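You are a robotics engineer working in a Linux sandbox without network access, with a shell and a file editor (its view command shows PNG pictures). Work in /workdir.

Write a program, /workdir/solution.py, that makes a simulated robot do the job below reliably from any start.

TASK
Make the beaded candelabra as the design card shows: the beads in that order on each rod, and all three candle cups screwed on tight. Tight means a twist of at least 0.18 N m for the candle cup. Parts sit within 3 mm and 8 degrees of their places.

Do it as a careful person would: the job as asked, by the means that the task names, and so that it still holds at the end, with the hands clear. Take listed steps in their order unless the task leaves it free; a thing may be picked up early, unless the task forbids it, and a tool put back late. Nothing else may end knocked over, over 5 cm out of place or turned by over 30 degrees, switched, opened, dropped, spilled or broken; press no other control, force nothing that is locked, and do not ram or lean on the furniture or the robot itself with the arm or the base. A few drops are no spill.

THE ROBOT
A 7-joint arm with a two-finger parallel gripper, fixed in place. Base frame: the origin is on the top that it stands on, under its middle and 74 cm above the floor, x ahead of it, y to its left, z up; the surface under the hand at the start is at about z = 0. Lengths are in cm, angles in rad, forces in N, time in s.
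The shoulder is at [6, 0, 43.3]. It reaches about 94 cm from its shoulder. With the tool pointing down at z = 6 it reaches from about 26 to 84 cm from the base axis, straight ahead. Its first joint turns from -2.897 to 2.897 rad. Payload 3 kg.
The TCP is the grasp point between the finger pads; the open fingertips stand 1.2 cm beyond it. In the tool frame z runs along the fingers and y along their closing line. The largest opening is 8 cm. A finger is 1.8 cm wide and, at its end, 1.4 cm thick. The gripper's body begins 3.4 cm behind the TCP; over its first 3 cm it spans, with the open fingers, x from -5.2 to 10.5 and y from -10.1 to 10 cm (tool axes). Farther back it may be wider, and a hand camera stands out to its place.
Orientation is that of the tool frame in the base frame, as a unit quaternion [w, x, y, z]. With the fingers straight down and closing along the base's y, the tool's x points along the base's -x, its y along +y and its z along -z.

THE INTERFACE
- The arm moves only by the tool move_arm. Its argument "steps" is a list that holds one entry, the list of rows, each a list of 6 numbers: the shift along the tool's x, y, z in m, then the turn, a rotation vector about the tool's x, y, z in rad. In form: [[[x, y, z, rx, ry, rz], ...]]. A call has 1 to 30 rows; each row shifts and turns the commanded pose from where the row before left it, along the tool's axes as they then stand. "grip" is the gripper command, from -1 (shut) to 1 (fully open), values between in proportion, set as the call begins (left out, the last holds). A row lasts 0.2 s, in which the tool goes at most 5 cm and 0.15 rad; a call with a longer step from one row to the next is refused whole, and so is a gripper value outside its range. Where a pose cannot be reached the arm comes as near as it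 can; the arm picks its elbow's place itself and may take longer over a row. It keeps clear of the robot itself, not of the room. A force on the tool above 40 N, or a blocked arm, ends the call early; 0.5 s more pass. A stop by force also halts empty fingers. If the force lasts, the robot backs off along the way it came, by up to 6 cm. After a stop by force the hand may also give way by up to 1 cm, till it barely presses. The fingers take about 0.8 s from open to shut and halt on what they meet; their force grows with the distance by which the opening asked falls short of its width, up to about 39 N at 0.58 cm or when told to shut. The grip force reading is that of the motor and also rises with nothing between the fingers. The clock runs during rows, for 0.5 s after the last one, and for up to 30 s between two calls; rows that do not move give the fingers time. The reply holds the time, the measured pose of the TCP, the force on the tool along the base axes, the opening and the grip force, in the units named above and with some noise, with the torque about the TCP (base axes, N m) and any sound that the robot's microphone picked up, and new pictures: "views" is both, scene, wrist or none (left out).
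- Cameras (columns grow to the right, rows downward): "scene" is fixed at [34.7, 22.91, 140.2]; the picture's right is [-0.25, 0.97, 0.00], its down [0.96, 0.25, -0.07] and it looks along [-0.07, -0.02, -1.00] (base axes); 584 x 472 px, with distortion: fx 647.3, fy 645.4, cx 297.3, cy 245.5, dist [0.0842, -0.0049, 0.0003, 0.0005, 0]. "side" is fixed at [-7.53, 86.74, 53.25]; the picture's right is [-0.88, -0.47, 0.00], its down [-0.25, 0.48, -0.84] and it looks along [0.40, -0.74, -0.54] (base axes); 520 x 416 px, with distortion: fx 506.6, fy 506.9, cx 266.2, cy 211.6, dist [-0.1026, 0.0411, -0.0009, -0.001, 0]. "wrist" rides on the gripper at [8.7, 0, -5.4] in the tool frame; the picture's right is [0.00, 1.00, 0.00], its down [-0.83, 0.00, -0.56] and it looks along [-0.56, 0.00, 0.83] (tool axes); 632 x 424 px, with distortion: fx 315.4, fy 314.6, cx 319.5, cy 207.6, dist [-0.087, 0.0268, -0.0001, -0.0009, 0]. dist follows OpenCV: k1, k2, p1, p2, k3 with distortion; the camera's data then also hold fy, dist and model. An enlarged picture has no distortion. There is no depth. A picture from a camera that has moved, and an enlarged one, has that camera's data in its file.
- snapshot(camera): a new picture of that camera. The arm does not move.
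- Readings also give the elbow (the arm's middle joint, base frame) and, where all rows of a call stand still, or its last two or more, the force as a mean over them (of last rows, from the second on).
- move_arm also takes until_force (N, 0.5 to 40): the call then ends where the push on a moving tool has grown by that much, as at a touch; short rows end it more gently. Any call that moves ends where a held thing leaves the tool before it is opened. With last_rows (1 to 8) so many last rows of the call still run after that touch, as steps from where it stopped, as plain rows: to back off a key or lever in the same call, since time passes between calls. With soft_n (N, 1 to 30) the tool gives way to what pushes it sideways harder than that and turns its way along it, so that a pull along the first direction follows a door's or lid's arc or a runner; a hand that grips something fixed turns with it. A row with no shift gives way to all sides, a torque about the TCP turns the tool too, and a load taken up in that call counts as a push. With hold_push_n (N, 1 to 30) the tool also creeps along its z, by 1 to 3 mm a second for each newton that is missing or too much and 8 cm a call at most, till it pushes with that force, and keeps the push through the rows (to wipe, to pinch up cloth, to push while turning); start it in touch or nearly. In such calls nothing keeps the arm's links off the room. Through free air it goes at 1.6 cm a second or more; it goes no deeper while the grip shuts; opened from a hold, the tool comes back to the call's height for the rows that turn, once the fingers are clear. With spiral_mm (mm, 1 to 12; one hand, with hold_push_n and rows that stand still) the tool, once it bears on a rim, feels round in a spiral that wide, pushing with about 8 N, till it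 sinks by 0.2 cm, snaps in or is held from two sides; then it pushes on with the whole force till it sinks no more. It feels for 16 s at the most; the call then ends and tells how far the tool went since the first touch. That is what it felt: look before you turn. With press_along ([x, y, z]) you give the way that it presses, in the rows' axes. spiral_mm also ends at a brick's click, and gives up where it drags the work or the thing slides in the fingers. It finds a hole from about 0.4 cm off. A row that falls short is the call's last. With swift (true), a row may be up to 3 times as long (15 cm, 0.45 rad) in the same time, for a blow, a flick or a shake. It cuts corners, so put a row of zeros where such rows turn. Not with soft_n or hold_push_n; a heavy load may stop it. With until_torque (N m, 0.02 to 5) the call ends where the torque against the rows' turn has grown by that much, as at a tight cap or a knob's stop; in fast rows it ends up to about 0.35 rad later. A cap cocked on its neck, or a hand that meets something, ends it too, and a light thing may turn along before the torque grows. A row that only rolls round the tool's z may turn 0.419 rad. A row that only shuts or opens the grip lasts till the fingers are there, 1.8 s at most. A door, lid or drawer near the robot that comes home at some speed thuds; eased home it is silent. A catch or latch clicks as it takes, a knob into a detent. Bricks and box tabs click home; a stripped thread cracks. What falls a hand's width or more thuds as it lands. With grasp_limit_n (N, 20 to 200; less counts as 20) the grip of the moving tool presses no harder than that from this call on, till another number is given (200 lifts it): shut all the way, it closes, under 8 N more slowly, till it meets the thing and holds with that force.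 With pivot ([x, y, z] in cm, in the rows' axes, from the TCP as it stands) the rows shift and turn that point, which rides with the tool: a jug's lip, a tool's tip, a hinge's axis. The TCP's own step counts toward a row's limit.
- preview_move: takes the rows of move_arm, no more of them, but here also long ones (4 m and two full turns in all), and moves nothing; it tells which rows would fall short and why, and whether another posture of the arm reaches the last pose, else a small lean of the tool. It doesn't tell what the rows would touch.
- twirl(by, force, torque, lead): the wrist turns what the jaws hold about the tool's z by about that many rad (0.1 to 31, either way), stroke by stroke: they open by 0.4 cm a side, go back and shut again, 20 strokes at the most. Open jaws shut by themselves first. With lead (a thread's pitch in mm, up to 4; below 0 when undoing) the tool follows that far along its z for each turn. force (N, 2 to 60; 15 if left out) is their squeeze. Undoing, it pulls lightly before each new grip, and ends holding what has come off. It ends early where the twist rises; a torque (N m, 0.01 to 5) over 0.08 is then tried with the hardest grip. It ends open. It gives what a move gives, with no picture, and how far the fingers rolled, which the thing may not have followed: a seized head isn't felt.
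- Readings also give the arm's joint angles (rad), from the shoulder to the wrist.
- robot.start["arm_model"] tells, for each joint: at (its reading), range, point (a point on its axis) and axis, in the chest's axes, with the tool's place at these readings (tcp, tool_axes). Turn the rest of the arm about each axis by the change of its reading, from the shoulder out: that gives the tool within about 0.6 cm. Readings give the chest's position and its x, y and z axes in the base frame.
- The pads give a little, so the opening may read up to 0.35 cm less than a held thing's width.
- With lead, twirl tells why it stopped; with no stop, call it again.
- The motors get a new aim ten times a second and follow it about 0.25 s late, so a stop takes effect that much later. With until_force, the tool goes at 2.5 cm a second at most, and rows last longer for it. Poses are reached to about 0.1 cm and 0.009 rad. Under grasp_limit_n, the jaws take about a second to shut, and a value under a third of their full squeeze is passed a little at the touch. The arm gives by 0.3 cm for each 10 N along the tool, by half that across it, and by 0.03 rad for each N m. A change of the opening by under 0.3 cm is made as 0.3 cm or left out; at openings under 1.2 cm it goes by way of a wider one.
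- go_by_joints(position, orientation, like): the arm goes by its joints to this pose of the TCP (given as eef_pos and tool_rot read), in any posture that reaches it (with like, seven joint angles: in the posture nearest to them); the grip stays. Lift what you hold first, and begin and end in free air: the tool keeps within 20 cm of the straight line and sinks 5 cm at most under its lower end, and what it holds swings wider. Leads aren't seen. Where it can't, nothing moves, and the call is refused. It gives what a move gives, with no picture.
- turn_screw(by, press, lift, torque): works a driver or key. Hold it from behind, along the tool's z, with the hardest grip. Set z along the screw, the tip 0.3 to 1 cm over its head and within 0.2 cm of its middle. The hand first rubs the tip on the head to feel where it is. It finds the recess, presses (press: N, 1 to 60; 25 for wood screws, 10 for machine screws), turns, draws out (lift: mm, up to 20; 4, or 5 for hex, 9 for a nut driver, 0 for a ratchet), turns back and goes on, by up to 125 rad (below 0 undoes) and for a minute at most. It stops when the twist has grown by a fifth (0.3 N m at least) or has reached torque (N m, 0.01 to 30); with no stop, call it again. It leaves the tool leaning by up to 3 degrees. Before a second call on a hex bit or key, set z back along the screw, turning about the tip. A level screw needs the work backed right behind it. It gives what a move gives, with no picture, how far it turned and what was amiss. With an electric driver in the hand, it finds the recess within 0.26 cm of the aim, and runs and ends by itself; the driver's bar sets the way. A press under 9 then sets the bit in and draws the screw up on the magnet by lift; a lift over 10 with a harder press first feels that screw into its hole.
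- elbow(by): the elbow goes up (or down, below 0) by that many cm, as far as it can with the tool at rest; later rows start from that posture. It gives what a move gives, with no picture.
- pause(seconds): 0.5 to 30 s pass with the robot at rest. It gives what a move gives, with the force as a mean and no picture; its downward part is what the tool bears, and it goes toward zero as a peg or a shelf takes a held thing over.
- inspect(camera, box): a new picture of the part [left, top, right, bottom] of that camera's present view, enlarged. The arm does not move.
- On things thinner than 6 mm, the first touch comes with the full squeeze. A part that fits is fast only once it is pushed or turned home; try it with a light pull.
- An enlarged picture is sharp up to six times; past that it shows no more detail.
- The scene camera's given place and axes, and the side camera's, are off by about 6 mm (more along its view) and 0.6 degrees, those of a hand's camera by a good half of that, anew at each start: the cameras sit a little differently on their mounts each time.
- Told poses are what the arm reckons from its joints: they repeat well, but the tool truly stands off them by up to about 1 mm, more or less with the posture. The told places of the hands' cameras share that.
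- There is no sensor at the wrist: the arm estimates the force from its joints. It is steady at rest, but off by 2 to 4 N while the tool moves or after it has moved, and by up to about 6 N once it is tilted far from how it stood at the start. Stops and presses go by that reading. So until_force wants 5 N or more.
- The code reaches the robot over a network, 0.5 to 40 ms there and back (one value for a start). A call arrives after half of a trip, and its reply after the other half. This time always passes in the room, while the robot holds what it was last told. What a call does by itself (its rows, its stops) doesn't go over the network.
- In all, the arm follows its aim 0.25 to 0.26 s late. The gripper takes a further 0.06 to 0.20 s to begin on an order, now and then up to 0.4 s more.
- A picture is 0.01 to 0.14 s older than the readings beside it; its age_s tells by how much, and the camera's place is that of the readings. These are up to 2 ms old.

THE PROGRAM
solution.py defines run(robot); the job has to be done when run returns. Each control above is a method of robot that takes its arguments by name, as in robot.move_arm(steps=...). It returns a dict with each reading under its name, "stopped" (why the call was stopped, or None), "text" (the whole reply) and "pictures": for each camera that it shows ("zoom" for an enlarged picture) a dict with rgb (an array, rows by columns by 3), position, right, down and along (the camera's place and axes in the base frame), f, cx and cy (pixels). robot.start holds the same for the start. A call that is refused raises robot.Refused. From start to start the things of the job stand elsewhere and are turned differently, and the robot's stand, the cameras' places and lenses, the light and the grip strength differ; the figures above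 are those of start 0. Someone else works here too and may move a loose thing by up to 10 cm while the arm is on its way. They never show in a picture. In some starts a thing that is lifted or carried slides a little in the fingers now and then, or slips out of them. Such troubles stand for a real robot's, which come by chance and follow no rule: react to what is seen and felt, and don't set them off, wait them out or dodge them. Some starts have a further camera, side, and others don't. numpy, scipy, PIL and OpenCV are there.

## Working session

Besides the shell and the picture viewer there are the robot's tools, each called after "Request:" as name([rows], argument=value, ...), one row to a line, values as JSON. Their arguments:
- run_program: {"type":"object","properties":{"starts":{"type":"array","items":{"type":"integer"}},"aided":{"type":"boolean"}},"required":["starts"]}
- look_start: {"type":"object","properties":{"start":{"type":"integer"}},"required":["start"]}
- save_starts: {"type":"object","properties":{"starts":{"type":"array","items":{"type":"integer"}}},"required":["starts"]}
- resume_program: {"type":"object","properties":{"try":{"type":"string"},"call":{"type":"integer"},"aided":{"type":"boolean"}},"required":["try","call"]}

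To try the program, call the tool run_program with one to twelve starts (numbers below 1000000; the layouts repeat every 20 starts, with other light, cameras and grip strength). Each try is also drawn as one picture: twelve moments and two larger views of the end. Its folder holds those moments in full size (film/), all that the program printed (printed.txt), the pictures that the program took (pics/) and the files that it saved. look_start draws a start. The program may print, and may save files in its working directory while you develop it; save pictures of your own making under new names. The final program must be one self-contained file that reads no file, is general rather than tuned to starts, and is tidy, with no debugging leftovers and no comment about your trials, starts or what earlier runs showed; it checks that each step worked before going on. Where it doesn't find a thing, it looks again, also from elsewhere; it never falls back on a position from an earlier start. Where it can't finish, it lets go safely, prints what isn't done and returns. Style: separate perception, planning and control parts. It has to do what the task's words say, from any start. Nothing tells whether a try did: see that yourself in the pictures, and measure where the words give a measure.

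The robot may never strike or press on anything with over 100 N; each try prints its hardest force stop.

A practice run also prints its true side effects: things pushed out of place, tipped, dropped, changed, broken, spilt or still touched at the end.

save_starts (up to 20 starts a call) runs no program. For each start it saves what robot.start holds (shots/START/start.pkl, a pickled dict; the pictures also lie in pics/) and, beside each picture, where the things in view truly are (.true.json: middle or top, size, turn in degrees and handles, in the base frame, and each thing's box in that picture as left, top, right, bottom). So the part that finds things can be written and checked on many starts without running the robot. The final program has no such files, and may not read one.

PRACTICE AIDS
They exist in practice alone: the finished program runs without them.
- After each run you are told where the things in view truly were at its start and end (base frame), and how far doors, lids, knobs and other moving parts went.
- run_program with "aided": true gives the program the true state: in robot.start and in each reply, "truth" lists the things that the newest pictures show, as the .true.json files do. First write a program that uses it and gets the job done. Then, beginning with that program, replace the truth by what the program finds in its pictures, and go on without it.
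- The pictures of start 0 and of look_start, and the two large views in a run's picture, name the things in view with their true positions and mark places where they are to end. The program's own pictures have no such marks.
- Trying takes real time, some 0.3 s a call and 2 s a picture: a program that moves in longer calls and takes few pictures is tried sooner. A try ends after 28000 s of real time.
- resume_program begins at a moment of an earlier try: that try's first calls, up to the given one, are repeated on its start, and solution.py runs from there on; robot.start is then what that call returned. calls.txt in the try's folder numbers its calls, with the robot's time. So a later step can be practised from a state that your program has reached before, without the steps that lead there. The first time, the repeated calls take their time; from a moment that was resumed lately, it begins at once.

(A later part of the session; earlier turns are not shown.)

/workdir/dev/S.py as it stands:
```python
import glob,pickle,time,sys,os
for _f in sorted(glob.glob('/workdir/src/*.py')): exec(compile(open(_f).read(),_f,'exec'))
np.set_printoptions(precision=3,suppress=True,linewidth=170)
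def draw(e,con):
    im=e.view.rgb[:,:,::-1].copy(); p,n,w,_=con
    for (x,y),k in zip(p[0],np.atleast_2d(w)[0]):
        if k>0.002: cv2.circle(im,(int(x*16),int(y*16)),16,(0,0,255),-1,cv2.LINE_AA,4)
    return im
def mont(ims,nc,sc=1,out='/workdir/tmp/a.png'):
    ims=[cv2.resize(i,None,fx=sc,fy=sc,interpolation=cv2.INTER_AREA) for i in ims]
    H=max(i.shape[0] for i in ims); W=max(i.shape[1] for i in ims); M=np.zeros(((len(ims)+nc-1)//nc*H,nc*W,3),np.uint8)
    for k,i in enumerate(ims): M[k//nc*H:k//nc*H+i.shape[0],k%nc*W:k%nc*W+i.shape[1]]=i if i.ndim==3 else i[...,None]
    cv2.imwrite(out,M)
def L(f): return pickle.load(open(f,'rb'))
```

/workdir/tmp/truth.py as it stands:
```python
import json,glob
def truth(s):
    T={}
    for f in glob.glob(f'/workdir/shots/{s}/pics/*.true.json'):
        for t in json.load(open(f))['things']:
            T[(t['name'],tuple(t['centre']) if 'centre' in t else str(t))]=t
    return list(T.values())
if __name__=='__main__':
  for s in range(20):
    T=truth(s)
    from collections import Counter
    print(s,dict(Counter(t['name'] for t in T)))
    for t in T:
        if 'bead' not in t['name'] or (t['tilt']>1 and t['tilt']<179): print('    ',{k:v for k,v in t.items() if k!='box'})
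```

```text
truly, at the end (base frame, cm): candelabra base middle [36.4, 3.7, 7.5], turned -90.0 degrees; spacer bead middle [36.4, 3.7, 13.7], turned 28.0 degrees; round bead middle [36.2, -4.7, 4.7], turned -132.0 degrees; barrel bead middle [36.4, 3.7, 8.4], turned 22.0 degrees; spacer bead middle [36.3, -4.8, 3.0], turned -71.0 degrees; spacer bead middle [36.4, 12.2, 9.0], turned 7.0 degrees; round bead middle [36.4, 12.2, 4.7], turned -11.0 degrees; barrel bead middle [36.3, -4.7, 7.3], turned -138.0 degrees; spacer bead middle [36.4, 12.2, 3.0], turned 126.0 degrees; spacer bead middle [36.3, 3.8, 3.0], turned -41.0 degrees; round bead middle [36.3, 3.7, 12.0], turned 19.0 degrees; disc bead middle [36.4, 3.8, 6.5], turned 122.0 degrees; barrel bead middle [36.4, 12.2, 7.3], turned -81.0 degrees; disc bead middle [36.4, 3.8, 10.2], turned 10.0 degrees; round bead middle [36.4, 3.8, 4.7], turned -178.0 degrees; spacer bead middle [36.3, -4.8, 9.0], turned 93.0 degrees
[2732 2915s] ==== fetch cup middle
[2732 2915s] onward [0.8 0.9 0.8 2.4 0.9 0.4 0.3]
[2733 2924s] plan_grasp [25.   19.25  2.9 ] yaw -155 pitch 10 roll 0 cost 2.2 q [ 1.   0.1  0.1  2.7  2.6 -0.2  1.1] 0.1s
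[2744 2937s] d172 fit cup n1 c [25.08 18.84  2.42] d [ 0.08 -0.41  0.12] ax [ 0.   -0.63  0.78] sc 3.03 0.6s
[2744 2937s] plan_grasp NONE 0.2s
[2745 2939s] plan_grasp NONE 0.2s
[2745 2939s] Setback: the fingers do not get hold of the cup part
Not done: the cup of the middle rod is not on
                                                                                                                                                                                                                                                                                                                                                                                                                                                                                                                                                                                                                                                                                                                                                                                                                                                                                                                                                                                                                                                                                                                                                                                                                                                                                                                                                                                                                                                                                                                                                                                                                                                                                                                                                                                                                                                                                                                                                                                                                                                                                END

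start 42: the program ran to its end; ended at 2767 s after 2349 calls; force stops 51, the hardest at 298 N; side effects: none; picture: runs/027_start42/film.png
truly, at the start (base frame, cm): candelabra base middle [30.8, -3.6, 7.5], turned -14.0 degrees; spacer bead middle [53.2, 13.4, 1.3], turned -72.0 degrees; round bead middle [49.2, 19.5, 2.1], turned 82.0 degrees; barrel bead middle [57.4, 18.1, 2.1], turned 122.0 degrees; spacer bead middle [41.4, 12.6, 1.3], turned 162.0 degrees; spacer bead middle [6.3, -21.7, 1.3], turned -39.0 degrees; round bead middle [1.0, -41.9, 1.3], turned 46.0 degrees; barrel bead middle [11.6, -17.3, 2.1], turned -68.0 degrees; spacer bead middle [22.1, -31.1, 1.3], turned -75.0 degrees; spacer bead middle [-0.1, -24.5, 0.5], turned 25.0 degrees; round bead middle [53.1, 23.0, 2.1], turned 82.0 degrees; disc bead middle [24.5, -26.0, 1.4], turned -107.0 degrees; barrel bead middle [45.7, 7.7, 2.1], turned 162.0 degrees; disc bead middle [16.6, -28.9, 1.4], turned -117.0 degrees; round bead middle [45.3, 16.1, 2.1], turned -118.0 degrees; spacer bead middle [14.2, -24.0, 1.3], turned 171.0 degrees
truly, at the end (base frame, cm): candelabra base middle [30.6, -1.9, 7.5], turned -12.0 degrees; spacer bead middle [38.9, -3.7, 9.0], turned 105.0 degrees; round bead middle [39.0, -3.7, 4.7], turned 102.0 degrees; barrel bead middle [30.7, -1.9, 8.4], turned -87.0 degrees; spacer bead middle [39.0, -3.7, 3.0], turned 96.0 degrees; round bead middle [22.3, -0.2, 4.7], turned 80.0 degrees; barrel bead middle [22.3, -0.2, 7.3], turned 30.0 degrees; spacer bead middle [30.6, -2.0, 13.7], turned 133.0 degrees; round bead middle [30.7, -1.9, 12.0], turned 24.0 degrees; disc bead middle [30.7, -1.9, 6.5], turned -105.0 degrees; barrel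 bead middle [38.9, -3.7, 7.3], turned -137.0 degrees; disc bead middle [30.7, -1.9, 10.2], turned -38.0 degrees; round bead middle [30.6, -1.9, 4.7], turned 47.0 degrees; spacer bead middle [22.3, -0.2, 9.0], turned 122.0 degrees; candle cup middle [22.3, -0.2, 11.2], turned 68.0 degrees; candle cup middle [30.6, -1.9, 15.9], turned 138.0 degrees
[-4.4, -1.5, -0.5], 0.49, 42.9, '')
[2344 2761s] WRING 0.39 idle 0.12 [ 0.04 -0.01  0.04  0.01 -0.09  0.35 -0.08  0.59  0.7 ]
[2345 2762s] stroke 27.2 True True [30.73 -1.82 15.79] [-0.8  0.3  1.   2.8  2.1 -0.3 -2.2] F ([-2.4, -1.0, 2.3], 0.82, 43.0, '')
[2349 2766s] !! move_arm [30.66, -1.79, 26.38] [-1.3, -0.5, -1.7] 5.25 ['out of reach, approached as far as the arm can: row 2 (row 2: joint 5, 6 at its end (1 is at the shoulder); short by 1.0 cm and 0.0 rad)']
The candelabra is complete.
                                                                                                                                                                                                                                                                                                                                                                                                                                                                                                                                                                                                                                                                                                                                                                                                                                                                                                                                                                                                                                                                                                                                                                                                                                                                                                                                                                                                                                                                                                                                                                                                                  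                                                                                                                                                                                                                                                                                                                                                                                                                                                              END
```

```bash
cd /workdir && cp -r src tmp/src_027 && for s in 31 33 36 39 42; do echo "=== $s"; grep -n -E '!!|Setback|REFUSED' runs/027_start$s/printed.txt | cut -c1-330 | head -24; done
```

```text
=== 31
15:[108 111s] !! preview_move None None None ['would fall short: row 2 (row 2: joint 4 at its end (1 is at the shoulder); short by 8.2 cm and 0.0 rad; another posture of the arm reaches the last pose)']
175:[496 568s] !! move_arm [36.4, 13.16, 13.75] [1.4, 0.3, 2.6] 3.45 ['heard: thud']
312:[816 928s] !! move_arm [36.53, 4.47, 12.62] [0.4, 2.0, -1.5] 3.54 ['stopped in row 1: the force on the tool passed its limit at 86 N (the readings are from after the stop); the commanded pose is now the measured one']
319:[842 964s] Setback: the cup is not to be seen on the first outer rod
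416:[1382 1578s] Setback: the cup part is not where it was
=== 33
173:[475 533s] !! move_arm [33.52, 13.76, 13.77] [1.1, -1.4, 1.0] 3.46 ['heard: thud']
193:[518 579s] !! move_arm [33.77, 13.51, 14.06] [-0.3, -1.6, 0.9] 4.17 ['heard: thud']
205:[555 659s] Setback: the purple part is not where it was
206:[557 660s] !! move_arm [27.04, -0.42, 24.81] [-0.3, -0.1, -0.6] 4.0 ['out of reach, approached as far as the arm can: row 2 (row 2: joint 5, 6 at its end (1 is at the shoulder); short by 2.6 cm and 0.0 rad)']
215:[654 787s] !! move_arm [24.74, -1.21, 2.51] [-0.2, -0.6, 0.3] 0.0 ['stopped in row 11: the force on the tool passed its limit at 40 N (the readings are from after the stop); the commanded pose is now the measured one']
222:[688 870s] !! move_arm [21.87, -3.02, 14.46] [1.8, -0.5, -1.4] 0.01 ["out of reach, approached as far as the arm can: row 4 (row 4: the arm would meet the robot's body; short by 1.8 cm and 0.0 rad)"]
225:[690 873s] !! move_arm [21.88, -3.01, 14.45] [1.9, -0.5, -1.3] 4.02 ["out of reach, approached as far as the arm can: row 1 (row 1: the arm would meet the robot's body; short by 2.3 cm and 0.0 rad)"]
388:[1191 1460s] Setback: the fingers do not get hold of the cup part
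438:[1462 1767s] REFUSED go_by_joints it found no way there; nothing moved
452:[1521 1821s] Setback: the fingers do not get hold of the cup part
460:[1610 1901s] Setback: the fingers do not get hold of the cup part
468:[1699 1982s] Setback: the fingers do not get hold of the cup part
476:[1788 2062s] Setback: the fingers do not get hold of the cup part
484:[1877 2142s] Setback: the fingers do not get hold of the cup part
492:[1966 2224s] Setback: the fingers do not get hold of the cup part
500:[2055 2304s] Setback: the fingers do not get hold of the cup part
508:[2144 2384s] Setback: the fingers do not get hold of the cup part
516:[2233 2463s] Setback: the fingers do not get hold of the cup part
524:[2322 2543s] Setback: the fingers do not get hold of the cup part
532:[2411 2623s] Setback: the fingers do not get hold of the cup part
540:[2500 2701s] Setback: the fingers do not get hold of the cup part
548:[2589 2781s] Setback: the fingers do not get hold of the cup part
556:[2678 2860s] Setback: the fingers do not get hold of the cup part
=== 36
45:[189 209s] !! go_by_joints [61.14, -16.35, 32.41] [-1.3, -0.5, 0.0] 2.88 ['stopped: the force on the tool passed its limit at 189 N (the readings are from after the stop); the commanded pose is now the measured one']
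47:[191 211s] !! go_by_joints [61.51, -18.44, 32.98] [-1.6, 0.6, 0.0] 2.88 ['stopped: the force on the tool passed its limit at 46 N (the readings are from after the stop); the commanded pose is now the measured one']
58:[219 250s] !! preview_move None None None ['would fall short: row 2 (row 2: joint 4 at its end (1 is at the shoulder); short by 16.3 cm and 0.0 rad; another posture of the arm reaches the last pose)']
189:[536 614s] !! move_arm [32.57, 13.37, 14.36] [-0.8, 0.4, -0.3] 3.46 ['heard: thud']
261:[699 792s] REFUSED go_by_joints it found no way there; nothing moved
312:[827 977s] Setback: the green part has turned in the fingers
347:[1001 1184s] Setback: the gold part is not where it was
359:[1107 1299s] Setback: the gold part is not where it was
371:[1217 1416s] Setback: the gold part is not where it was
383:[1326 1535s] Setback: the gold part is not where it was
395:[1434 1656s] Setback: the gold part is not where it was
407:[1542 1772s] Setback: the gold part is not where it was
419:[1651 1890s] Setback: the gold part is not where it was
431:[1757 2005s] Setback: the gold part is not where it was
443:[1865 2123s] Setback: the gold part is not where it was
455:[1974 2244s] Setback: the gold part is not where it was
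467:[2084 2367s] Setback: the gold part is not where it was
479:[2196 2495s] Setback: the gold part is not where it was
491:[2305 2617s] Setback: the gold part is not where it was
503:[2414 2736s] Setback: the gold part is not where it was
515:[2522 2857s] Setback: the gold part is not where it was
=== 39
119:[357 422s] !! move_arm [40.87, 27.79, 5.93] [0.2, -0.2, -1.6] 0.61 ['stopped in row 2: the held thing left the tool; the commanded pose is now the measured one']
120:[357 424s] Setback: the hand was stopped on its way: stopped in row 2: the held thing left the tool; the commanded pose is now the measured one
122:[358 425s] Setback: the gold part has left the fingers
218:[658 763s] !! move_arm [36.14, 4.1, 13.88] [-0.6, -0.1, 0.1] 3.46 ['heard: thud']
341:[950 1106s] !! move_arm [40.86, 27.95, 3.56] [1.1, 1.5, 0.1] 0.46 ['stopped in row 3: the held thing left the tool; the commanded pose is now the measured one']
365:[1007 1168s] Setback: the fingers do not get hold of the cup part
428:[1321 1529s] Setback: the cup part cannot be made out between the fingers
435:[1413 1622s] !! go_by_joints [63.72, -18.21, 50.99] [-4.4, 2.2, -0.4] 3.48 ['stopped: the force on the tool passed its limit at 297 N (the readings are from after the stop); the commanded pose is now the measured one']
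437:[1415 1625s] !! go_by_joints [63.86, -17.84, 50.9] [-2.4, 1.8, -0.6] 3.48 ['stopped: the force on the tool passed its limit at 42 N (the readings are from after the stop); the commanded pose is now the measured one']
439:[1417 1627s] !! go_by_joints [64.05, -17.01, 50.57] [-2.1, 1.8, -1.1] 3.48 ['stopped: the force on the tool passed its limit at 51 N (the readings are from after the stop); the commanded pose is now the measured one']
441:[1419 1629s] !! go_by_joints [64.29, -13.94, 49.2] [-1.5, 1.5, 0.2] 3.48 ['stopped: the force on the tool passed its limit at 63 N (the readings are from after the stop); the commanded pose is now the measured one']
443:[1421 1631s] !! go_by_joints [64.2, -13.23, 48.65] [-1.5, 0.3, -1.4] 3.48 ['stopped: the force on the tool passed its limit at 51 N (the readings are from after the stop); the commanded pose is now the measured one']
445:[1423 1633s] !! go_by_joints [64.48, -6.04, 49.74] [-2.2, 2.0, -0.5] 3.48 ['stopped: the force on the tool passed its limit at 83 N (the readings are from after the stop); the commanded pose is now the measured one']
447:[1425 1635s] !! go_by_joints [64.74, -5.65, 49.53] [-1.1, 0.5, -0.6] 3.48 ['stopped: the force on the tool passed its limit at 87 N (the readings are from after the stop); the commanded pose is now the measured one']
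449:[1427 1638s] !! go_by_joints [64.69, -4.2, 48.82] [-2.3, 1.6, -0.2] 3.48 ['stopped: the force on the tool passed its limit at 40 N (the readings are from after the stop); the commanded pose is now the measured one']
451:[1429 1639s] !! go_by_joints [64.64, -2.43, 47.77] [-2.2, 4.2, -2.0] 3.48 ['stopped: the force on the tool passed its limit at 49 N (the readings are from after the stop); the commanded pose is now the measured one']
453:[1431 1641s] !! go_by_joints [64.77, -1.49, 47.95] [-2.4, 0.3, -0.6] 3.48 ['stopped: the force on the tool passed its limit at 80 N (the readings are from after the stop); the commanded pose is now the measured one']
455:[1433 1643s] !! go_by_joints [64.85, -0.38, 47.77] [-3.3, -0.4, 0.0] 3.48 ['stopped: the force on the tool passed its limit at 92 N (the readings are from after the stop); the commanded pose is now the measured one']
509:[1655 1925s] Setback: the fingers do not get hold of the cup part
517:[1746 2011s] Setback: the fingers do not get hold of the cup part
525:[1837 2098s] Setback: the fingers do not get hold of the cup part
533:[1926 2179s] Setback: the fingers do not get hold of the cup part
541:[2018 2264s] Setback: the fingers do not get hold of the cup part
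549:[2109 2350s] Setback: the fingers do not get hold of the cup part
=== 42
102:[311 342s] !! go_by_joints [64.35, -18.06, 33.95] [0.1, -0.6, -2.8] 3.9 ['stopped: the force on the tool passed its limit at 96 N (the readings are from after the stop); the commanded pose is now the measured one']
104:[313 346s] !! go_by_joints [64.4, -18.1, 37.12] [-0.8, -0.5, -0.8] 3.9 ['stopped: the force on the tool passed its limit at 40 N (the readings are from after the stop); the commanded pose is now the measured one']
106:[315 348s] !! go_by_joints [64.61, -18.03, 37.29] [1.2, -0.1, -1.8] 3.9 ['stopped: the force on the tool passed its limit at 41 N (the readings are from after the stop); the commanded pose is now the measured one']
108:[317 351s] !! go_by_joints [64.86, -18.38, 37.9] [0.5, -2.1, -1.0] 3.9 ['stopped: the force on the tool passed its limit at 68 N (the readings are from after the stop); the commanded pose is now the measured one']
110:[321 358s] REFUSED go_by_joints it found no way there; nothing moved
112:[327 368s] !! go_by_joints [48.1, -30.88, 79.37] [-3.2, 4.7, 1.9] 3.9 ['stopped: the force on the tool passed its limit at 55 N (the readings are from after the stop); the commanded pose is now the measured one']
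114:[330 373s] !! go_by_joints [45.16, -37.88, 73.91] [-0.2, 0.7, -2.1] 3.9 ['stopped: the force on the tool passed its limit at 167 N (the readings are from after the stop); the commanded pose is now the measured one']
116:[332 376s] !! go_by_joints [45.78, -38.8, 72.75] [-0.2, 1.7, -1.9] 3.9 ['stopped: the force on the tool passed its limit at 61 N (the readings are from after the stop); the commanded pose is now the measured one']
118:[334 378s] !! go_by_joints [45.58, -39.26, 72.73] [-2.3, 2.5, 1.9] 3.9 ['stopped: the force on the tool passed its limit at 52 N (the readings are from after the stop); the commanded pose is now the measured one']
120:[336 380s] !! go_by_joints [45.52, -39.61, 72.55] [-4.7, 4.1, 2.3] 3.9 ['stopped: the force on the tool passed its limit at 56 N (the readings are from after the stop); the commanded pose is now the measured one']
122:[338 382s] !! go_by_joints [45.46, -40.02, 72.33] [-10.1, 7.6, 5.3] 3.9 ['stopped: the force on the tool passed its limit at 64 N (the readings are from after the stop); the commanded pose is now the measured one']
124:[340 383s] !! go_by_joints [44.9, -40.56, 72.03] [-0.5, 3.1, -2.1] 3.9 ['stopped: the force on the tool passed its limit at 40 N (the readings are from after the stop); the commanded pose is now the measured one']
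126:[342 385s] !! go_by_joints [44.96, -40.54, 71.3] [-6.5, 5.8, -0.4] 3.9 ['stopped: the force on the tool passed its limit at 43 N (the readings are from after the stop); the commanded pose is now the measured one']
128:[344 387s] !! go_by_joints [45.08, -40.66, 70.99] [-5.6, 3.6, 1.2] 3.9 ['stopped: the force on the tool passed its limit at 44 N (the readings are from after the stop); the commanded pose is now the measured one']
130:[346 388s] !! go_by_joints [44.6, -41.24, 70.21] [-8.6, 5.9, 0.5] 3.9 ['stopped: the force on the tool passed its limit at 40 N (the readings are from after the stop); the commanded pose is now the measured one']
132:[348 390s] !! go_by_joints [43.85, -42.24, 69.24] [-4.0, 2.4, -0.5] 3.9 ['stopped: the force on the tool passed its limit at 46 N (the readings are from after the stop); the commanded pose is now the measured one']
133:[349 392s] Setback: the place to look at is out of view
138:[432 471s] !! go_by_joints [13.54, -61.42, 44.1] [0.1, 0.5, -0.9] 3.99 ['the wrist leant on something, up to 104 N', 'stopped: the arm was blocked (hand on something outside); the commanded pose is now the measured one']
140:[433 473s] !! move_arm [13.53, -61.43, 44.09] [0.0, 0.3, -0.9] 3.99 ['the wrist leant on something, up to 18 N']
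141:[434 475s] !! go_by_joints [16.83, -60.2, 48.64] [-0.5, 0.9, -0.7] 3.99 ['the wrist leant on something, up to 25 N', 'stopped: the force on the tool passed its limit at 84 N (the readings are from after the stop); the commanded pose is now the measured one']
143:[437 480s] !! go_by_joints [25.85, -47.86, 75.41] [0.4, -0.7, -0.8] 3.99 ['the wrist leant on something, up to 74 N', 'stopped: the arm was blocked (hand on something outside); the commanded pose is now the measured one']
145:[438 482s] !! move_arm [25.86, -47.86, 75.41] [0.3, -0.6, -0.5] 3.99 ['the wrist leant on something, up to 18 N']
146:[439 484s] !! go_by_joints [25.01, -47.04, 75.4] [1.2, 0.3, -2.1] 3.99 ['the wrist leant on something, up to 44 N', 'stopped: the arm was blocked (hand on something outside); the commanded pose is now the measured one']
148:[441 488s] !! go_by_joints [24.66, -46.6, 74.18] [0.1, 1.3, -0.1] 3.99 ['the wrist leant on something, up to 90 N', 'stopped: the arm was blocked (hand on something outside); the commanded pose is now the measured one']
```

```bash
cd /workdir && sed -n 1,56p runs/027_start36/printed.txt | cut -c1-260 | sed -n '1,2p;28,56p'; echo ======; sed -n '1p;90,112p' runs/027_start42/printed.txt | cut -c1-260; echo =====; sed -n '420,436p' runs/027_start39/printed.txt | cut -c1-260
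```

```text
[76 54s] base [32.66 12.89] 95.7 sc 0.92 mount [-0.01  0.28  0.42  0.    0.    0.  ] purple(34,-6)0.98 gold(39,-10)0.97 gold(42,-4)0.97 green(32,39)0.96 cup(41,-17)0.96 gold(35,44)0.96 gold(24,-17)0.95 teal(30,44)0.95 teal(52,-13)0.95 gold(27,30)0.94 blue(27,0
[76 54s] ==== fetch gold first outer
[142 148s] plan_grasp [ 51.3  -12.93   2.12] yaw 68 pitch 15 roll -8 cost 7.4 q [ 0.2  0.3 -0.5  2.5 -0.5  0.3 -0.9] 0.4s
[145 153s] creep True left [ 0.02 -0.03  0.03] of 0.00 F [-0.9, 1.6, 1.8] tilt 0.004
[151 159s] d011 fit teal n1 c [ 51.34 -12.58  18.11] d [ 0.19  0.19 -0.26] ax [-0.94  0.14  0.33] sc 1.18 0.4s
[151 159s] hold [-0.44 -0.01  0.71] [ 0.34  0.87 -0.37] was [-0.33  0.    0.62] [-0.56  0.   -0.83] gap 2.88
[151 159s] plan_set_down [ 52.16 -23.63   2.  ] yaw 105 pitch -20 roll 0 cost 2.3 q [-0.6  0.4  0.1  2.1  0.3  0.9 -2.6] 0.1s
[159 174s] creep True left [ 0.03  0.   -0.04] of 0.00 F [0.0, 0.4, 0.4] tilt 0.004
[163 179s] plan_grasp [ 52.04 -23.06   1.59] yaw -80 pitch 10 roll 0 cost 1.2 q [-0.6  0.4  0.2  2.3  0.1  0.6  0.8] 0.0s
[173 189s] d012 fit teal n1 c [ 52.26 -23.6    1.32] d [ 0.23 -0.6   0.07] ax [0.   0.02 1.  ] sc 1.86 0.5s
[173 189s] plan_grasp [ 52.21 -23.59   1.6 ] yaw 155 pitch 10 roll 0 cost 1.4 q [-0.7  0.3  0.2  2.4 -0.2  0.2 -3. ] 0.0s
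[174 190s] plan_grasp [ 52.27 -23.67   1.6 ] yaw -80 pitch 10 roll 0 cost 1.0 q [-0.7  0.4  0.2  2.2  0.1  0.6  0.8] 0.0s
[178 197s] d013 fit teal n2 c [ 52.27 -23.58   1.35] d [0.01 0.03 0.1 ] ax [-0.    0.01  1.  ] sc 1.83 0.7s
[178 197s] plan_grasp [ 52.29 -23.68   1.62] yaw -80 pitch 10 roll 0 cost 1.0 q [-0.7  0.4  0.2  2.2  0.1  0.6  0.8] 0.0s
[181 202s] creep True left [-0.01 -0.03  0.03] of 0.00 F [0.1, 1.1, 1.7] tilt 0.003
[187 208s] d014 fit teal n1 c [ 52.27 -23.44  18.8 ] d [0.05 0.04 0.15] ax [-0.01  0.02  1.  ] sc 1.83 0.4s
[187 208s] hold [0.04 0.02 0.31] [ 0.19 -0.01 -0.98] was [0.03 0.   0.38] [ 0.17 -0.   -0.99] gap 2.88
[187 208s] plan_threading [33.63  4.46  9.34] yaw -37 pitch 11 roll -1 cost 1.0 q [-0.1 -0.1  0.3  3.   0.4  0.4  0.4] 0.0s
[187 208s] plan_threading [33.63  4.46  9.34] yaw -37 pitch 11 roll -1 cost 1.0 q [-0.1 -0.1  0.3  3.   0.4  0.4  0.4] 0.0s
[189 209s] !! go_by_joints [61.14, -16.35, 32.41] [-1.3, -0.5, 0.0] 2.88 ['stopped: the force on the tool passed its limit at 189 N (the readings are from after the stop); the commanded pose is now the measured one']
[189 210s] plan_threading [33.5   4.46  9.34] yaw -120 pitch 11 roll -1 cost 1.4 q [-0.3  0.2  0.1  2.7 -2.6 -0.3 -1.7] 0.0s
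[191 211s] !! go_by_joints [61.51, -18.44, 32.98] [-1.6, 0.6, 0.0] 2.88 ['stopped: the force on the tool passed its limit at 46 N (the readings are from after the stop); the commanded pose is now the measured one']
[191 212s] plan_threading [33.64  4.61  9.34] yaw 60 pitch 11 roll -1 cost 1.7 q [ 0.5 -0.1 -0.4  3.  -0.5  0.4 -0.4] 0.0s
[198 224s] d015 rod [33.57  4.56 10.4 ] sc 0.34 free 
[201 227s] d016 rod [33.54  4.63 10.4 ] sc 0.33 free [33.5   4.52 10.61]
[203 228s] d017 fit teal n1 c [35.22  4.5  15.54] d [-0.07 -0.19  0.1 ] ax [ 0. -0.  1.] sc 1.65 0.4s
[203 228s] hold [ 0.12 -0.01  0.33] [ 0.19 -0.01 -0.98] was [0.04 0.02 0.31] [ 0.19 -0.01 -0.98] gap 2.88
[207 236s] creep True left [ 0.04  0.05 -2.72] of -2.60 F [-1.1, 0.3, 1.8] tilt 0.003
[212 240s] d018 fit teal n1 c [33.53  4.54  4.74] d [-0.01 -0.04 -0.01] ax [-0.04  0.    1.  ] sc 1.48 0.1s
[212 240s] ==== fetch blue first outer
[212 240s] onward [1.  1.  1.3 1.6 1.6 1.7 1.5 1.3 0.7]
======
[75 54s] base [30.83 -3.57] 166.3 sc 0.92 mount [-0.1  -0.34 -0.12  0.    0.    0.  ] purple(24,-26)0.98 gold(14,-24)0.97 gold(42,13)0.97 gold(22,-31)0.96 gold(6,-22)0.96 cup(15,-36)0.96 gold(53,14)0.96 green(53,23)0.96 green(46,16)0.95 teal(49,20)0.95 cup(51,
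[286 312s] hold [ 0.51 -0.05  0.86] [-0.15 -0.   -0.99] was [0.52 0.   0.88] [-0.17 -0.   -0.98] gap 2.19
[286 312s] plan_threading [22.25 -1.75  9.18] yaw -158 pitch -9 roll -0 cost 2.0 q [-0.8  0.1  0.9  2.8  2.7 -0.4  0.1] 0.0s
[286 312s] plan_threading [22.25 -1.75  9.18] yaw -158 pitch -9 roll -0 cost 2.0 q [-0.8  0.1  0.9  2.8  2.7 -0.4  0.1] 0.0s
[293 319s] d033 rod [22.44 -1.57 10.4 ] sc 0.45 free 
[296 322s] d034 rod [22.47 -1.59 10.4 ] sc 0.43 free [22.52 -1.56 10.47]
[298 323s] d035 fit gold n1 c [23.12  0.29 14.97] d [ 0.16 -0.02  0.03] ax [-0.01  0.    1.  ] sc 2.14 0.3s
[298 323s] hold [0.56 0.04 0.87] [-0.16 -0.01 -0.99] was [ 0.51 -0.05  0.86] [-0.15 -0.   -0.99] gap 2.19
[302 331s] creep True left [ 0.06 -0.02 -2.54] of -2.60 F [0.5, 0.7, -1.9] tilt 0.005
[307 336s] d036 fit gold n1 c [22.53 -1.57  3.04] d [ 0.06  0.01 -0.01] ax [0.04 0.01 1.  ] sc 1.76 0.1s
[307 336s] ==== fetch teal second outer
[307 336s] onward [ 6.2  5.6  1.8  2.7 25.  25.   5.9 25.   5.9]
[308 338s] plan_grasp [  1.52 -42.02   2.19] yaw -45 pitch 55 roll 0 cost 17.4 q [-1.4  0.5 -0.   2.1 -0.5  1.4 -0.3] 1.1s
[311 342s] !! go_by_joints [64.35, -18.06, 33.95] [0.1, -0.6, -2.8] 3.9 ['stopped: the force on the tool passed its limit at 96 N (the readings are from after the stop); the commanded pose is now the measured one']
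[311 344s] plan_grasp [  1.52 -42.02   2.19] yaw -45 pitch 55 roll 0 cost 18.7 q [-0.4  0.9 -1.   2.1  0.1  1.3 -0.9] 1.1s
[313 346s] !! go_by_joints [64.4, -18.1, 37.12] [-0.8, -0.5, -0.8] 3.9 ['stopped: the force on the tool passed its limit at 40 N (the readings are from after the stop); the commanded pose is now the measured one']
[313 347s] plan_grasp [  1.52 -42.02   2.19] yaw -45 pitch 55 roll 0 cost 19.5 q [-2.3  0.8  1.   2.  -1.   1.8  0. ] 1.1s
[315 348s] !! go_by_joints [64.61, -18.03, 37.29] [1.2, -0.1, -1.8] 3.9 ['stopped: the force on the tool passed its limit at 41 N (the readings are from after the stop); the commanded pose is now the measured one']
[315 349s] plan_grasp [  1.52 -42.02   2.19] yaw -45 pitch 55 roll 0 cost 21.0 q [-1.4  0.5 -0.   2.1 -0.5  1.4 -0.3] 1.1s
[317 351s] !! go_by_joints [64.86, -18.38, 37.9] [0.5, -2.1, -1.0] 3.9 ['stopped: the force on the tool passed its limit at 68 N (the readings are from after the stop); the commanded pose is now the measured one']
[317 352s] plan_grasp [  1.52 -42.02   2.19] yaw -45 pitch 55 roll 0 cost 21.7 q [ 2.4 -0.7  2.4  2.1 -0.2  1.3 -0.6] 1.1s
[321 358s] REFUSED go_by_joints it found no way there; nothing moved
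[321 358s] plan_grasp [  1.52 -42.02   2.19] yaw -45 pitch 55 roll 0 cost 22.7 q [ 1.1 -0.6 -2.5  2.1 -0.8  1.6 -0.1] 1.2s
[327 368s] !! go_by_joints [48.1, -30.88, 79.37] [-3.2, 4.7, 1.9] 3.9 ['stopped: the force on the tool passed its limit at 55 N (the readings are from after the stop); the commanded pose is now the measured one']
=====
[1300 1505s] plan_grasp [40.75 37.5   3.7 ] yaw 80 pitch 5 roll 0 cost 0.4 q [ 0.9  0.3 -0.1  2.3 -0.   0.6 -0.5] 0.0s
[1307 1511s] d136 fit cup n1 c [40.48 37.4   3.31] d [-0.27 -0.1   0.21] ax [ 0.   -0.01  1.  ] sc 2.96 0.5s
[1307 1511s] plan_grasp [40.49 37.46  3.71] yaw 80 pitch 5 roll 0 cost 0.3 q [ 0.9  0.3 -0.1  2.3 -0.   0.6 -0.5] 0.0s
[1308 1512s] plan_grasp [40.49 37.46  3.71] yaw 80 pitch 5 roll 0 cost 0.3 q [ 0.9  0.3 -0.1  2.3 -0.   0.6 -0.5] 0.0s
[1312 1518s] d137 fit cup n2 c [40.47 37.43  3.19] d [-0.02 -0.03  0.08] ax [-0.   -0.01  1.  ] sc 3.07 0.5s
[1312 1518s] plan_grasp [40.48 37.47  3.72] yaw 80 pitch 5 roll 0 cost 0.3 q [ 0.9  0.3 -0.1  2.3 -0.   0.6 -0.5] 0.0s
[1315 1523s] creep True left [0.01 0.   0.07] of 0.00 F [-1.0, 0.7, 0.2] tilt 0.004
[1321 1529s] d138 fit cup n1 c [40.17 37.88 18.48] d [-0.27  0.44  0.04] ax [ 0.12 -0.9   0.43] sc 0.55 0.3s
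[1321 1529s] Setback: the cup part cannot be made out between the fingers
[1321 1529s] plan_set_down [39.99 37.    3.77] yaw -150 pitch 5 roll 0 cost 0.2 q [ 0.9  0.3 -0.   2.4 -0.1  0.3 -2.8] 0.0s
[1328 1542s] creep False left [-0.09  0.02  2.15] of 0.00 F [-1.3, 0.9, -1.1] tilt 0.002
[1409 1608s] base [36.15  3.58] 89.1 sc 0.71 mount [ 0.   -0.23  0.45  0.    0.   -0.  ] cup(25,19)0.93 cup(39,36)0.88 9.7s
[1409 1608s] ==== fetch cup second outer
[1409 1608s] onward [1.4 1.5 1.7 1.2 0.6 0.6 0.9]
[1410 1620s] plan_grasp [39.  36.5  3.7] yaw 125 pitch 5 roll 0 cost 0.5 q [ 1.   0.3 -0.2  2.4 -0.1  0.5 -1.2] 0.0s
[1413 1622s] !! go_by_joints [63.72, -18.21, 50.99] [-4.4, 2.2, -0.4] 3.48 ['stopped: the force on the tool passed its limit at 297 N (the readings are from after the stop); the commanded pose is now the measured one']
[1413 1624s] plan_grasp [39.  36.5  3.7] yaw 35 pitch 5 roll 0 cost 1.0 q [-0.   0.4  0.8  2.3 -0.5  0.6  0.6] 0.0s
```

View /workdir/runs/027_start42/film.png

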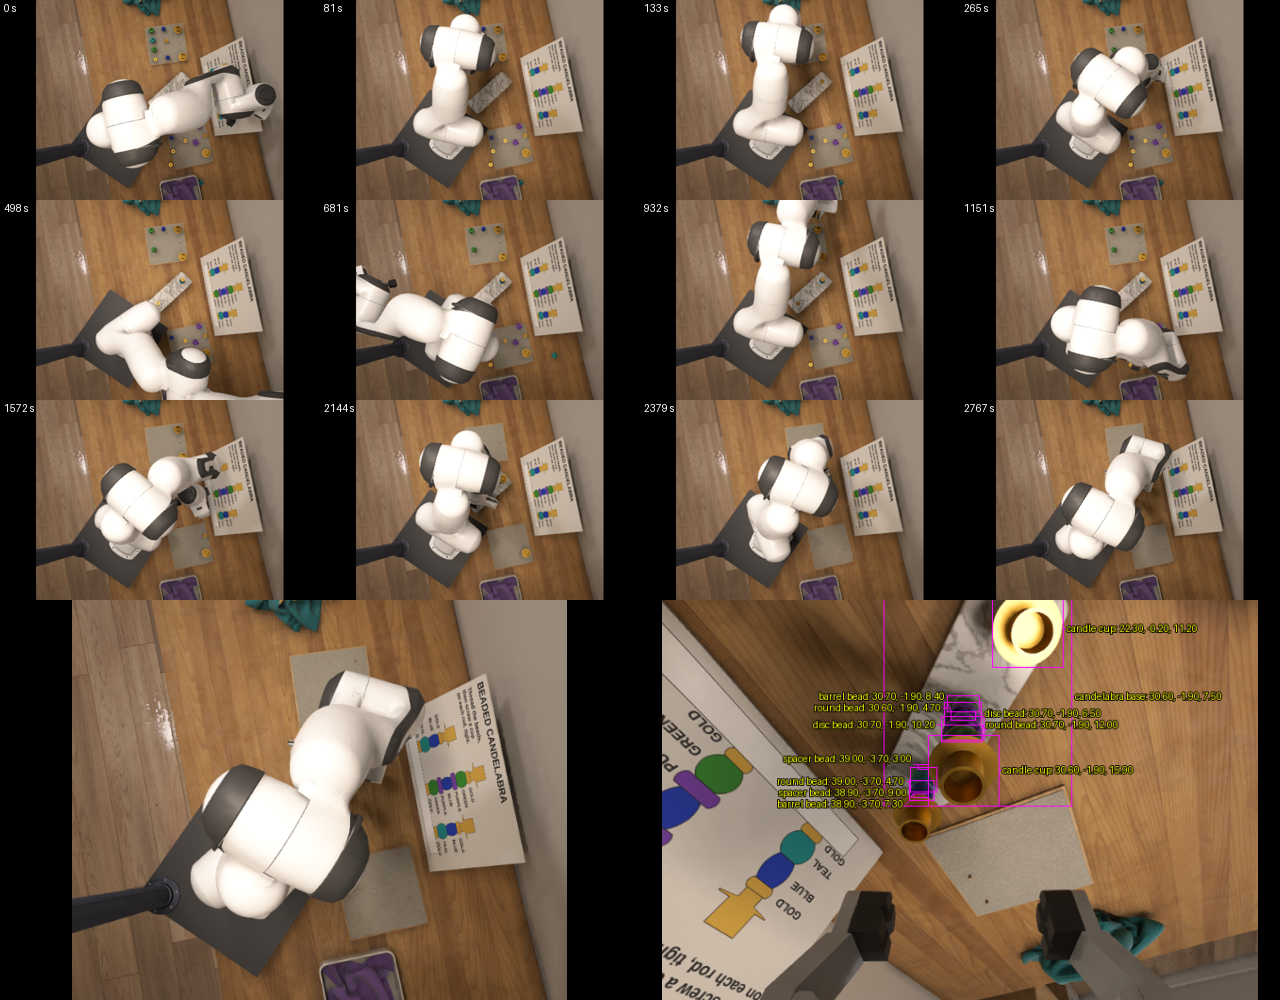

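```bash
cd /workdir && ls runs/027_start36 | grep -v '^d[0-9]' ; sed -n '185,196p' runs/027_start36/calls.txt | cut -c1-400; echo; sed -n '308,314p' runs/027_start42/calls.txt | cut -c1-400; echo; sed -n '1408,1416p' runs/027_start39/calls.txt | cut -c1-400
```

```text
calls.txt
film
film.png
pics
printed.txt
solution.py
185 207.2 s move_arm
186 207.9 s move_arm
187 207.9 s inspect
188 209.2 s move_arm
189 210.3 s go_by_joints
190 211.1 s move_arm
191 212.2 s go_by_joints
192 213.0 s move_arm
193 214.6 s go_by_joints
194 216.2 s go_by_joints
195 216.2 s preview_move
196 222.9 s move_arm

308 337.5 s move_arm
309 339.9 s move_arm
310 341.8 s move_arm
311 343.7 s go_by_joints
312 345.7 s move_arm
313 346.7 s go_by_joints
314 348.5 s move_arm

1408 1607.9 s move_arm
1409 1607.9 s snapshot
1410 1620.0 s move_arm
1411 1620.8 s move_arm
1412 1622.5 s go_by_joints
1413 1624.3 s go_by_joints
1414 1625.1 s move_arm
1415 1626.1 s go_by_joints
1416 1626.9 s move_arm
```

```bash
cd /workdir && cat dev/mock.py; cat dev/t12.py | head -40; cat dev/worlds.py
```

```text
"""Kinematic stand-in for the robot with perfect perception: exercises control flow and planners."""
from S import *
import S, traceback
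sys.path.insert(0,'/workdir/tmp')
from truth import truth
class Mock:
    class Refused(Exception): pass
    def __init__(s, lay):
        s.w = L(f'/workdir/tmp/w{lay}.pkl'); s.lay = lay
        s.start = dict(L(f'/workdir/shots/{lay}/start.pkl'))
        s.pose = Arm(s).pose; s.q = np.array(s.start['joint angles']); s.gap = 8.; s.held = None; s.t = 0; s.n = 0
        s.things = []
        T = [t for t in truth(lay) if 'bead' in t['name'] or 'cup' in t['name']]
        rng = np.random.default_rng(lay)
        for p in s.w['parts']:
            t = min(T + [dict(centre=[999, 0, 0])], key=lambda t: np.linalg.norm(np.array(t['centre'][:2]) - p.centre[:2])); c = p.centre.copy(); ax = UP.copy()
            if np.linalg.norm(np.array(t['centre'][:2]) - p.centre[:2]) < 1.2 and 1 < t['tilt'] < 179:
                tl = np.radians(min(t['tilt'], 180 - t['tilt'])); a = rng.uniform(0, 6.28)
                for m in s.w['mats']:
                    if abs(m.outside(c[:2])) < 2.5:
                        g = np.array([m.outside(c[:2] + e * .01) - m.outside(c[:2]) for e in np.eye(2)]); a = np.arctan2(g[1], g[0])
                ax = np.array([np.sin(tl) * np.cos(a), np.sin(tl) * np.sin(a), np.cos(tl)])
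                if p.kind != 'cup': c[2] = t['centre'][2]
            s.things.append(Part(p.kind, c, 1, ax))
        s.tips = [r.tip.copy() for r in s.w['rods']]; s.stack = [[] for _ in range(3)]; s.turned = [0, 0, 0]; s.mz = 0; s.minroom = 9
    def reading(s, stopped=None):
        s.n += 1
        return {'eef_pos': s.pose.position.tolist(), 'tool_rot': np.roll(Rotation.from_matrix(s.pose.axes).as_quat(), 1).tolist(), 'joint angles': s.q.tolist(), 'finger_gap': s.gap,
                'stopped': stopped, 'moment': [0, 0, s.mz], 'ft_force': [0, 0, 0], 'clock': s.t, 'gripper_force': 0, 'text': ''}
    def carry(s):
        if s.held: t, c, a = s.held; t.centre = s.pose.to_base(c); t.axis = s.pose.axes @ a
    def step(s, pose, q, row):
        pose = Pose(pose.to_base(100 * np.array(row[:3])), pose.axes @ turn(row[3:]))
        return pose, nearest_posture(pose, q)
    def preview_move(s, steps):
        s.n += 1; p, q = s.pose, s.q
        for r in steps[0]:
            p, q = s.step(p, q, r)
            if q is None: return {'text': 'x', 'would fall short': 1}
        return {'text': 'ok'}
    def move_arm(s, steps, grip=None, until_torque=None, **k):
        if len(steps[0]) > 30: raise s.Refused('rows')
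        for r in steps[0]:
            if np.linalg.norm(r[:3]) > .05 or np.linalg.norm(r[3:]) > .15: print('REFUSED', r); raise s.Refused('long')
        if grip is not None:
            assert -1 <= grip <= 1
            if grip == -1:
                t = min(s.things, key=lambda t: np.linalg.norm(t.centre - s.pose.position))
                if np.linalg.norm(t.centre - s.pose.position) < 1.4:
                    s.held = (t, s.pose.to_tool(t.centre), t.axis @ s.pose.axes); s.gap = 2 * SHAPES[t.kind].radius
                else: s.gap = 0
            else:
                s.gap = (grip + 1) * 4; s.mz = 0
                if s.held:
                    t = s.held[0]; s.held = None; tilt = np.degrees(axis_gap(t.kind, t.axis, UP))
                    for i, tip in enumerate(s.tips):
                        if np.linalg.norm((t.centre - tip)[:2]) < .6:
                            if t not in s.stack[i]:
                                t.centre = np.append(tip[:2], BASE_TOP + sum(2 * SHAPES[x.kind].above for x in s.stack[i]) + SHAPES[t.kind].below + .4 * (t.kind == 'cup')); s.stack[i].append(t)
                            t.axis = UP; break
                    else:
                        print('   put down, tilt %.0f' % tilt)
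                        t.axis = UP if tilt < 25 else t.axis * np.sign(t.axis[2] + 1e-9) if t.kind in ('teal', 'green') else unit(t.axis * [1, 1, 0] + 1e-3 * UP) if t.kind == 'blue' and tilt > 35 else UP; t.centre[2] = JOB.world.floor(t.centre) + SHAPES[t.kind].depth(t.axis[2])
        if 'hold_push_n' in k:
            t = min(s.things, key=lambda t: np.linalg.norm(t.centre - s.pose.position)); d = s.pose.axes @ np.sum(steps[0], 0)[:3] * 100
            t.centre = t.centre + d; t.axis = UP; t.centre[2] = JOB.world.floor(t.centre) + SHAPES[t.kind].below; print('   slid', t.kind, d, t.centre)
        for r in steps[0]:
            p, q = s.step(s.pose, s.q, r); s.t += .2
            if q is None: print('   UNREACHABLE', p.position); return s.reading('out of reach')
            if s.held and s.held[0].kind == 'cup':
                for i in range(3):
                    if s.held[0] in s.stack[i]:
                        s.turned[i] += -Rotation.from_matrix(p.axes @ s.pose.axes.T).as_rotvec()[2]; s.mz = max(s.turned[i] - 25.3, 0) * .65
            s.pose, s.q = p, q; s.carry()
            if until_torque and s.mz > until_torque: return s.reading('the torque grew')
        s.t += .5
        return s.reading()
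    def go_by_joints(s, position, orientation, like):
        p = Pose(np.array(position), Rotation.from_quat(np.roll(orientation, -1)).as_matrix()); q = nearest_posture(p, np.array(like))
        if q is None: print('   REFUSED joints', p.position); raise s.Refused('no')
        s.pose, s.q = p, q; s.carry(); s.t += 2
        return s.reading()
    def snapshot(s, camera):
        p = dict(s.start['pictures']['wrist']); P0 = Arm(s).pose
        p['position'] = s.pose.to_base(P0.to_tool(np.array(p['position'])))
        for k in ('right', 'down', 'along'): p[k] = s.pose.axes @ (np.array(p[k]) @ P0.axes)
        return {'pictures': {'wrist': p}}
def interpret(j, pics):
    w = M.w
    for r, t in zip(j.rods, M.tips): r.tip[:] = t
    parts = [Part(t.kind, np.append(t.centre[:2], 0)) for t in M.things if not any(t in st for st in M.stack)]
    W = World(w['base'], [replace(m, size=MAT_SIZE) for m in w['mats']], w['card'], w['clutter'], parts, j.rods)
    for p in parts: p.centre[2] = W.floor(p.centre) + SHAPES[p.kind].below
    return W
def zoom(c, point, radius, kind=None):
    c.arm.settle()
    if c.box(point, radius) is None: raise Setback('the place to look at is out of view')
    return c.arm.pose.to_base(CAMERA_PLACE)
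def mfit(kind, ev, guess, axes, span, likely=None):
    t = min((t for t in M.things if t.kind == kind), key=lambda t: np.linalg.norm(t.centre - guess))
    return Fit([(e, t.centre.copy()) for e in ev], t.axis.copy(), 1.5 if np.linalg.norm(t.centre - guess) < 1.6 else 0)
S.Job.interpret = interpret; S.Camera.zoom = zoom; S.fit_part = mfit
S.fit_rod = lambda e, rod, span: ((e, M.tips[JOB.rods.index(rod)].copy()), 1)
def wrap(name):
    f = getattr(S, name)
    def g(*a, **k):
        t = time.process_time(); r = f(*a, **k)
        if not Q[0]:
            if r is None: print('  ', name, 'NONE')
            elif V or r.cost > 8:
                A = r.pose.axes; print('  ', name, r.pose.position.round(1), 'yaw %.0f pitch %.0f roll %.0f' % tuple(np.degrees([np.arctan2(-A[0, 1], A[1, 1]), np.arcsin(A[2, 0]), np.arcsin(A[2, 1])])), 'cost %.1f' % r.cost, r.joints.round(1), '%.1fs' % (time.process_time() - t))
        return r
    setattr(S, name, g)
Q = [0]; V = os.environ.get('V')
for n in ('plan_grasp', 'plan_threading', 'plan_set_down', 'plan_look', 'plan_turning', 'plan_slide'): wrap(n)
_o = S.onward_costs
def onward(w, rod, *a):
    Q[0] = 1; t = time.process_time(); r = _o(w, rod, *a); Q[0] = 0
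    if V or r.min() > 5: print('fetch', rod.name, rod.top_part.kind, r.round(1), '%.1fs' % (time.process_time() - t))
    return r
S.onward_costs = onward
_g = S.grasp_cost
def gc(*a):
    Q[0] = 1; r = _g(*a); Q[0] = 0; return r
S.grasp_cost = gc
_print = print
def pr(*a):
    if a[0] == 'Setback:' and not isinstance(a[1], Setback): _print(traceback.format_exc())
    _print(*a, flush=True)
S.print = pr
S.MOST_SETBACKS = 4
if __name__ == '__main__':
  for lay in map(int, sys.argv[1:]):
    print('=== layout', lay, flush=True); t0 = time.process_time()
    M = Mock(lay); JOB = Job(M); JOB.work(); JOB.let_go()
    print(lay, 'left', list(JOB.left_to_do()), 'calls', M.n, 'sim %.0f' % M.t, 'cpu %.0f' % (time.process_time() - t0), np.round(M.turned, 1), flush=True)
import sys, pickle, glob, numpy as np, cv2
sys.path.insert(0,'/workdir')
from solution import *
np.set_printoptions(precision=2,suppress=True,linewidth=200)
class R:
    start=dict(tool_rot=[0,0,1,0],eef_pos=[0,0,0])
def world_of(run,k=0):
    j=Job(R); d=pickle.load(open(sorted(glob.glob(f'/workdir/runs/{run}/d*_survey.pkl'))[k],'rb')); j.world=j.interpret(d['pics']); return j
def load(run,n): return pickle.load(open(glob.glob(f'/workdir/runs/{run}/d{n:03d}_*.pkl')[0],'rb'))
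if __name__=='__main__':
  for n in (119,122,126,129,132,135):
    d=load('023_start21',n); print(n,Pose(*d['pose']).to_tool(d['views'][0]['origin']),Pose(*d['pose']).to_tool(d['centre']))
  out=[]
  for run,ns in (('023_start24',(2,3,7)),('023_start20',(126,127,128))):
    j=world_of(run)
    for n in ns:
        d=load(run,n); v=d['views'][-1]; im=cv2.imdecode(v['png'],1)[...,::-1].copy()
        for m in j.world.mats:
            s=np.array([-m.along[1],m.along[0]])
            for z,col in ((0.8,(0,0,255)),(0,(0,255,0))):
                t=np.linspace(-1,1,200)[:,None]
                P=np.concatenate([m.centre+10.2*(a*e+t*b) for a,b in((m.along,s),(s,m.along)) for e in (1,-1)])
                q=(np.column_stack([P,np.full(len(P),z)])-v['origin'])@v['axes']; q=q[q[:,2]>1]
                for px in q[:,:2]/q[:,2:]*v['focal']+v['centre']:
                    if np.abs(px).max()<3000: cv2.circle(im,tuple(int(x) for x in px),2,col,-1)
        out.append(cv2.resize(im,(400,268),interpolation=cv2.INTER_AREA))
  cv2.imwrite('/workdir/tmp/a.png',np.vstack([np.hstack(out[:3]),np.hstack(out[3:])]))
  j=world_of('023_start28'); w=j.world
  pose=Pose(np.array([53.47,-14.63,3.89]),turn(UP*np.radians(-30))@turn(TOOL_Y*np.radians(-22))@DOWN)
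  for sg in (1,-1):
    pose=Pose(pose.position,turn(UP*np.radians(-30))@turn(TOOL_Y*np.radians(22*sg))@DOWN); q=nearest_posture(pose,np.array([0.1,0.3,-0.4,2.6,0,-0.2,0.3]))
    print(np.degrees(np.arcsin(pose.axes[2,0])),q,w.link_room(q[None]),[x[0] for x in forward_kinematics(q[None])][2:],w.card.distance(forward_kinematics(q[None])[3]))
  print(vars(w.card))
from S import *
from multiprocessing import Pool
def pics(s):
    if s in (0,2,4,6,8,13,15,17): return [v for v in L(f'../runs/004_start{s}/survey.pkl') if v['cam']=='wrist']
    return L('../runs/%s_start%d/d001_survey.pkl'%('009' if s==5 else '011',s))['pics']
class R: start=L('../shots/4/start.pkl')
def make(s):
    j=Job(R); keep={}
    g=sys.modules["S"].__dict__; mc=g['map_clutter']
    def spy(sv,*a):
        keep['c']=mc(sv,*a); 
        acc=np.zeros(GRID.shape[:2]+(3,),np.float32); cnt=np.zeros(GRID.shape[:2],np.float32)+1e-6
        for v in sv.views:
            px,sh=sv.plane(v,0.8); w=sh*(v.origin[2]**2/(np.sum((GRID-v.origin[:2])**2,-1)+v.origin[2]**2))**12
            acc+=cv2.remap(v.rgb,px,None,cv2.INTER_LINEAR)*w[...,None]; cnt+=w
        keep['o']=(acc/cnt[...,None]).astype(np.uint8); return keep['c']
    g['map_clutter']=spy
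    w=j.interpret(pics(s)); g['map_clutter']=mc
    pickle.dump(dict(base=w.base,mats=w.mats,card=w.card,clutter=keep['c'],parts=w.parts,rods=w.rods,ortho=keep['o'],mount=j.camera.mount),open(f'/workdir/tmp/w{s}.pkl','wb'))
if __name__=='__main__':
    cv2.setNumThreads(1)
    with Pool(os.cpu_count()) as p: p.map(make,[int(a) for a in sys.argv[1:]] or range(20))
```

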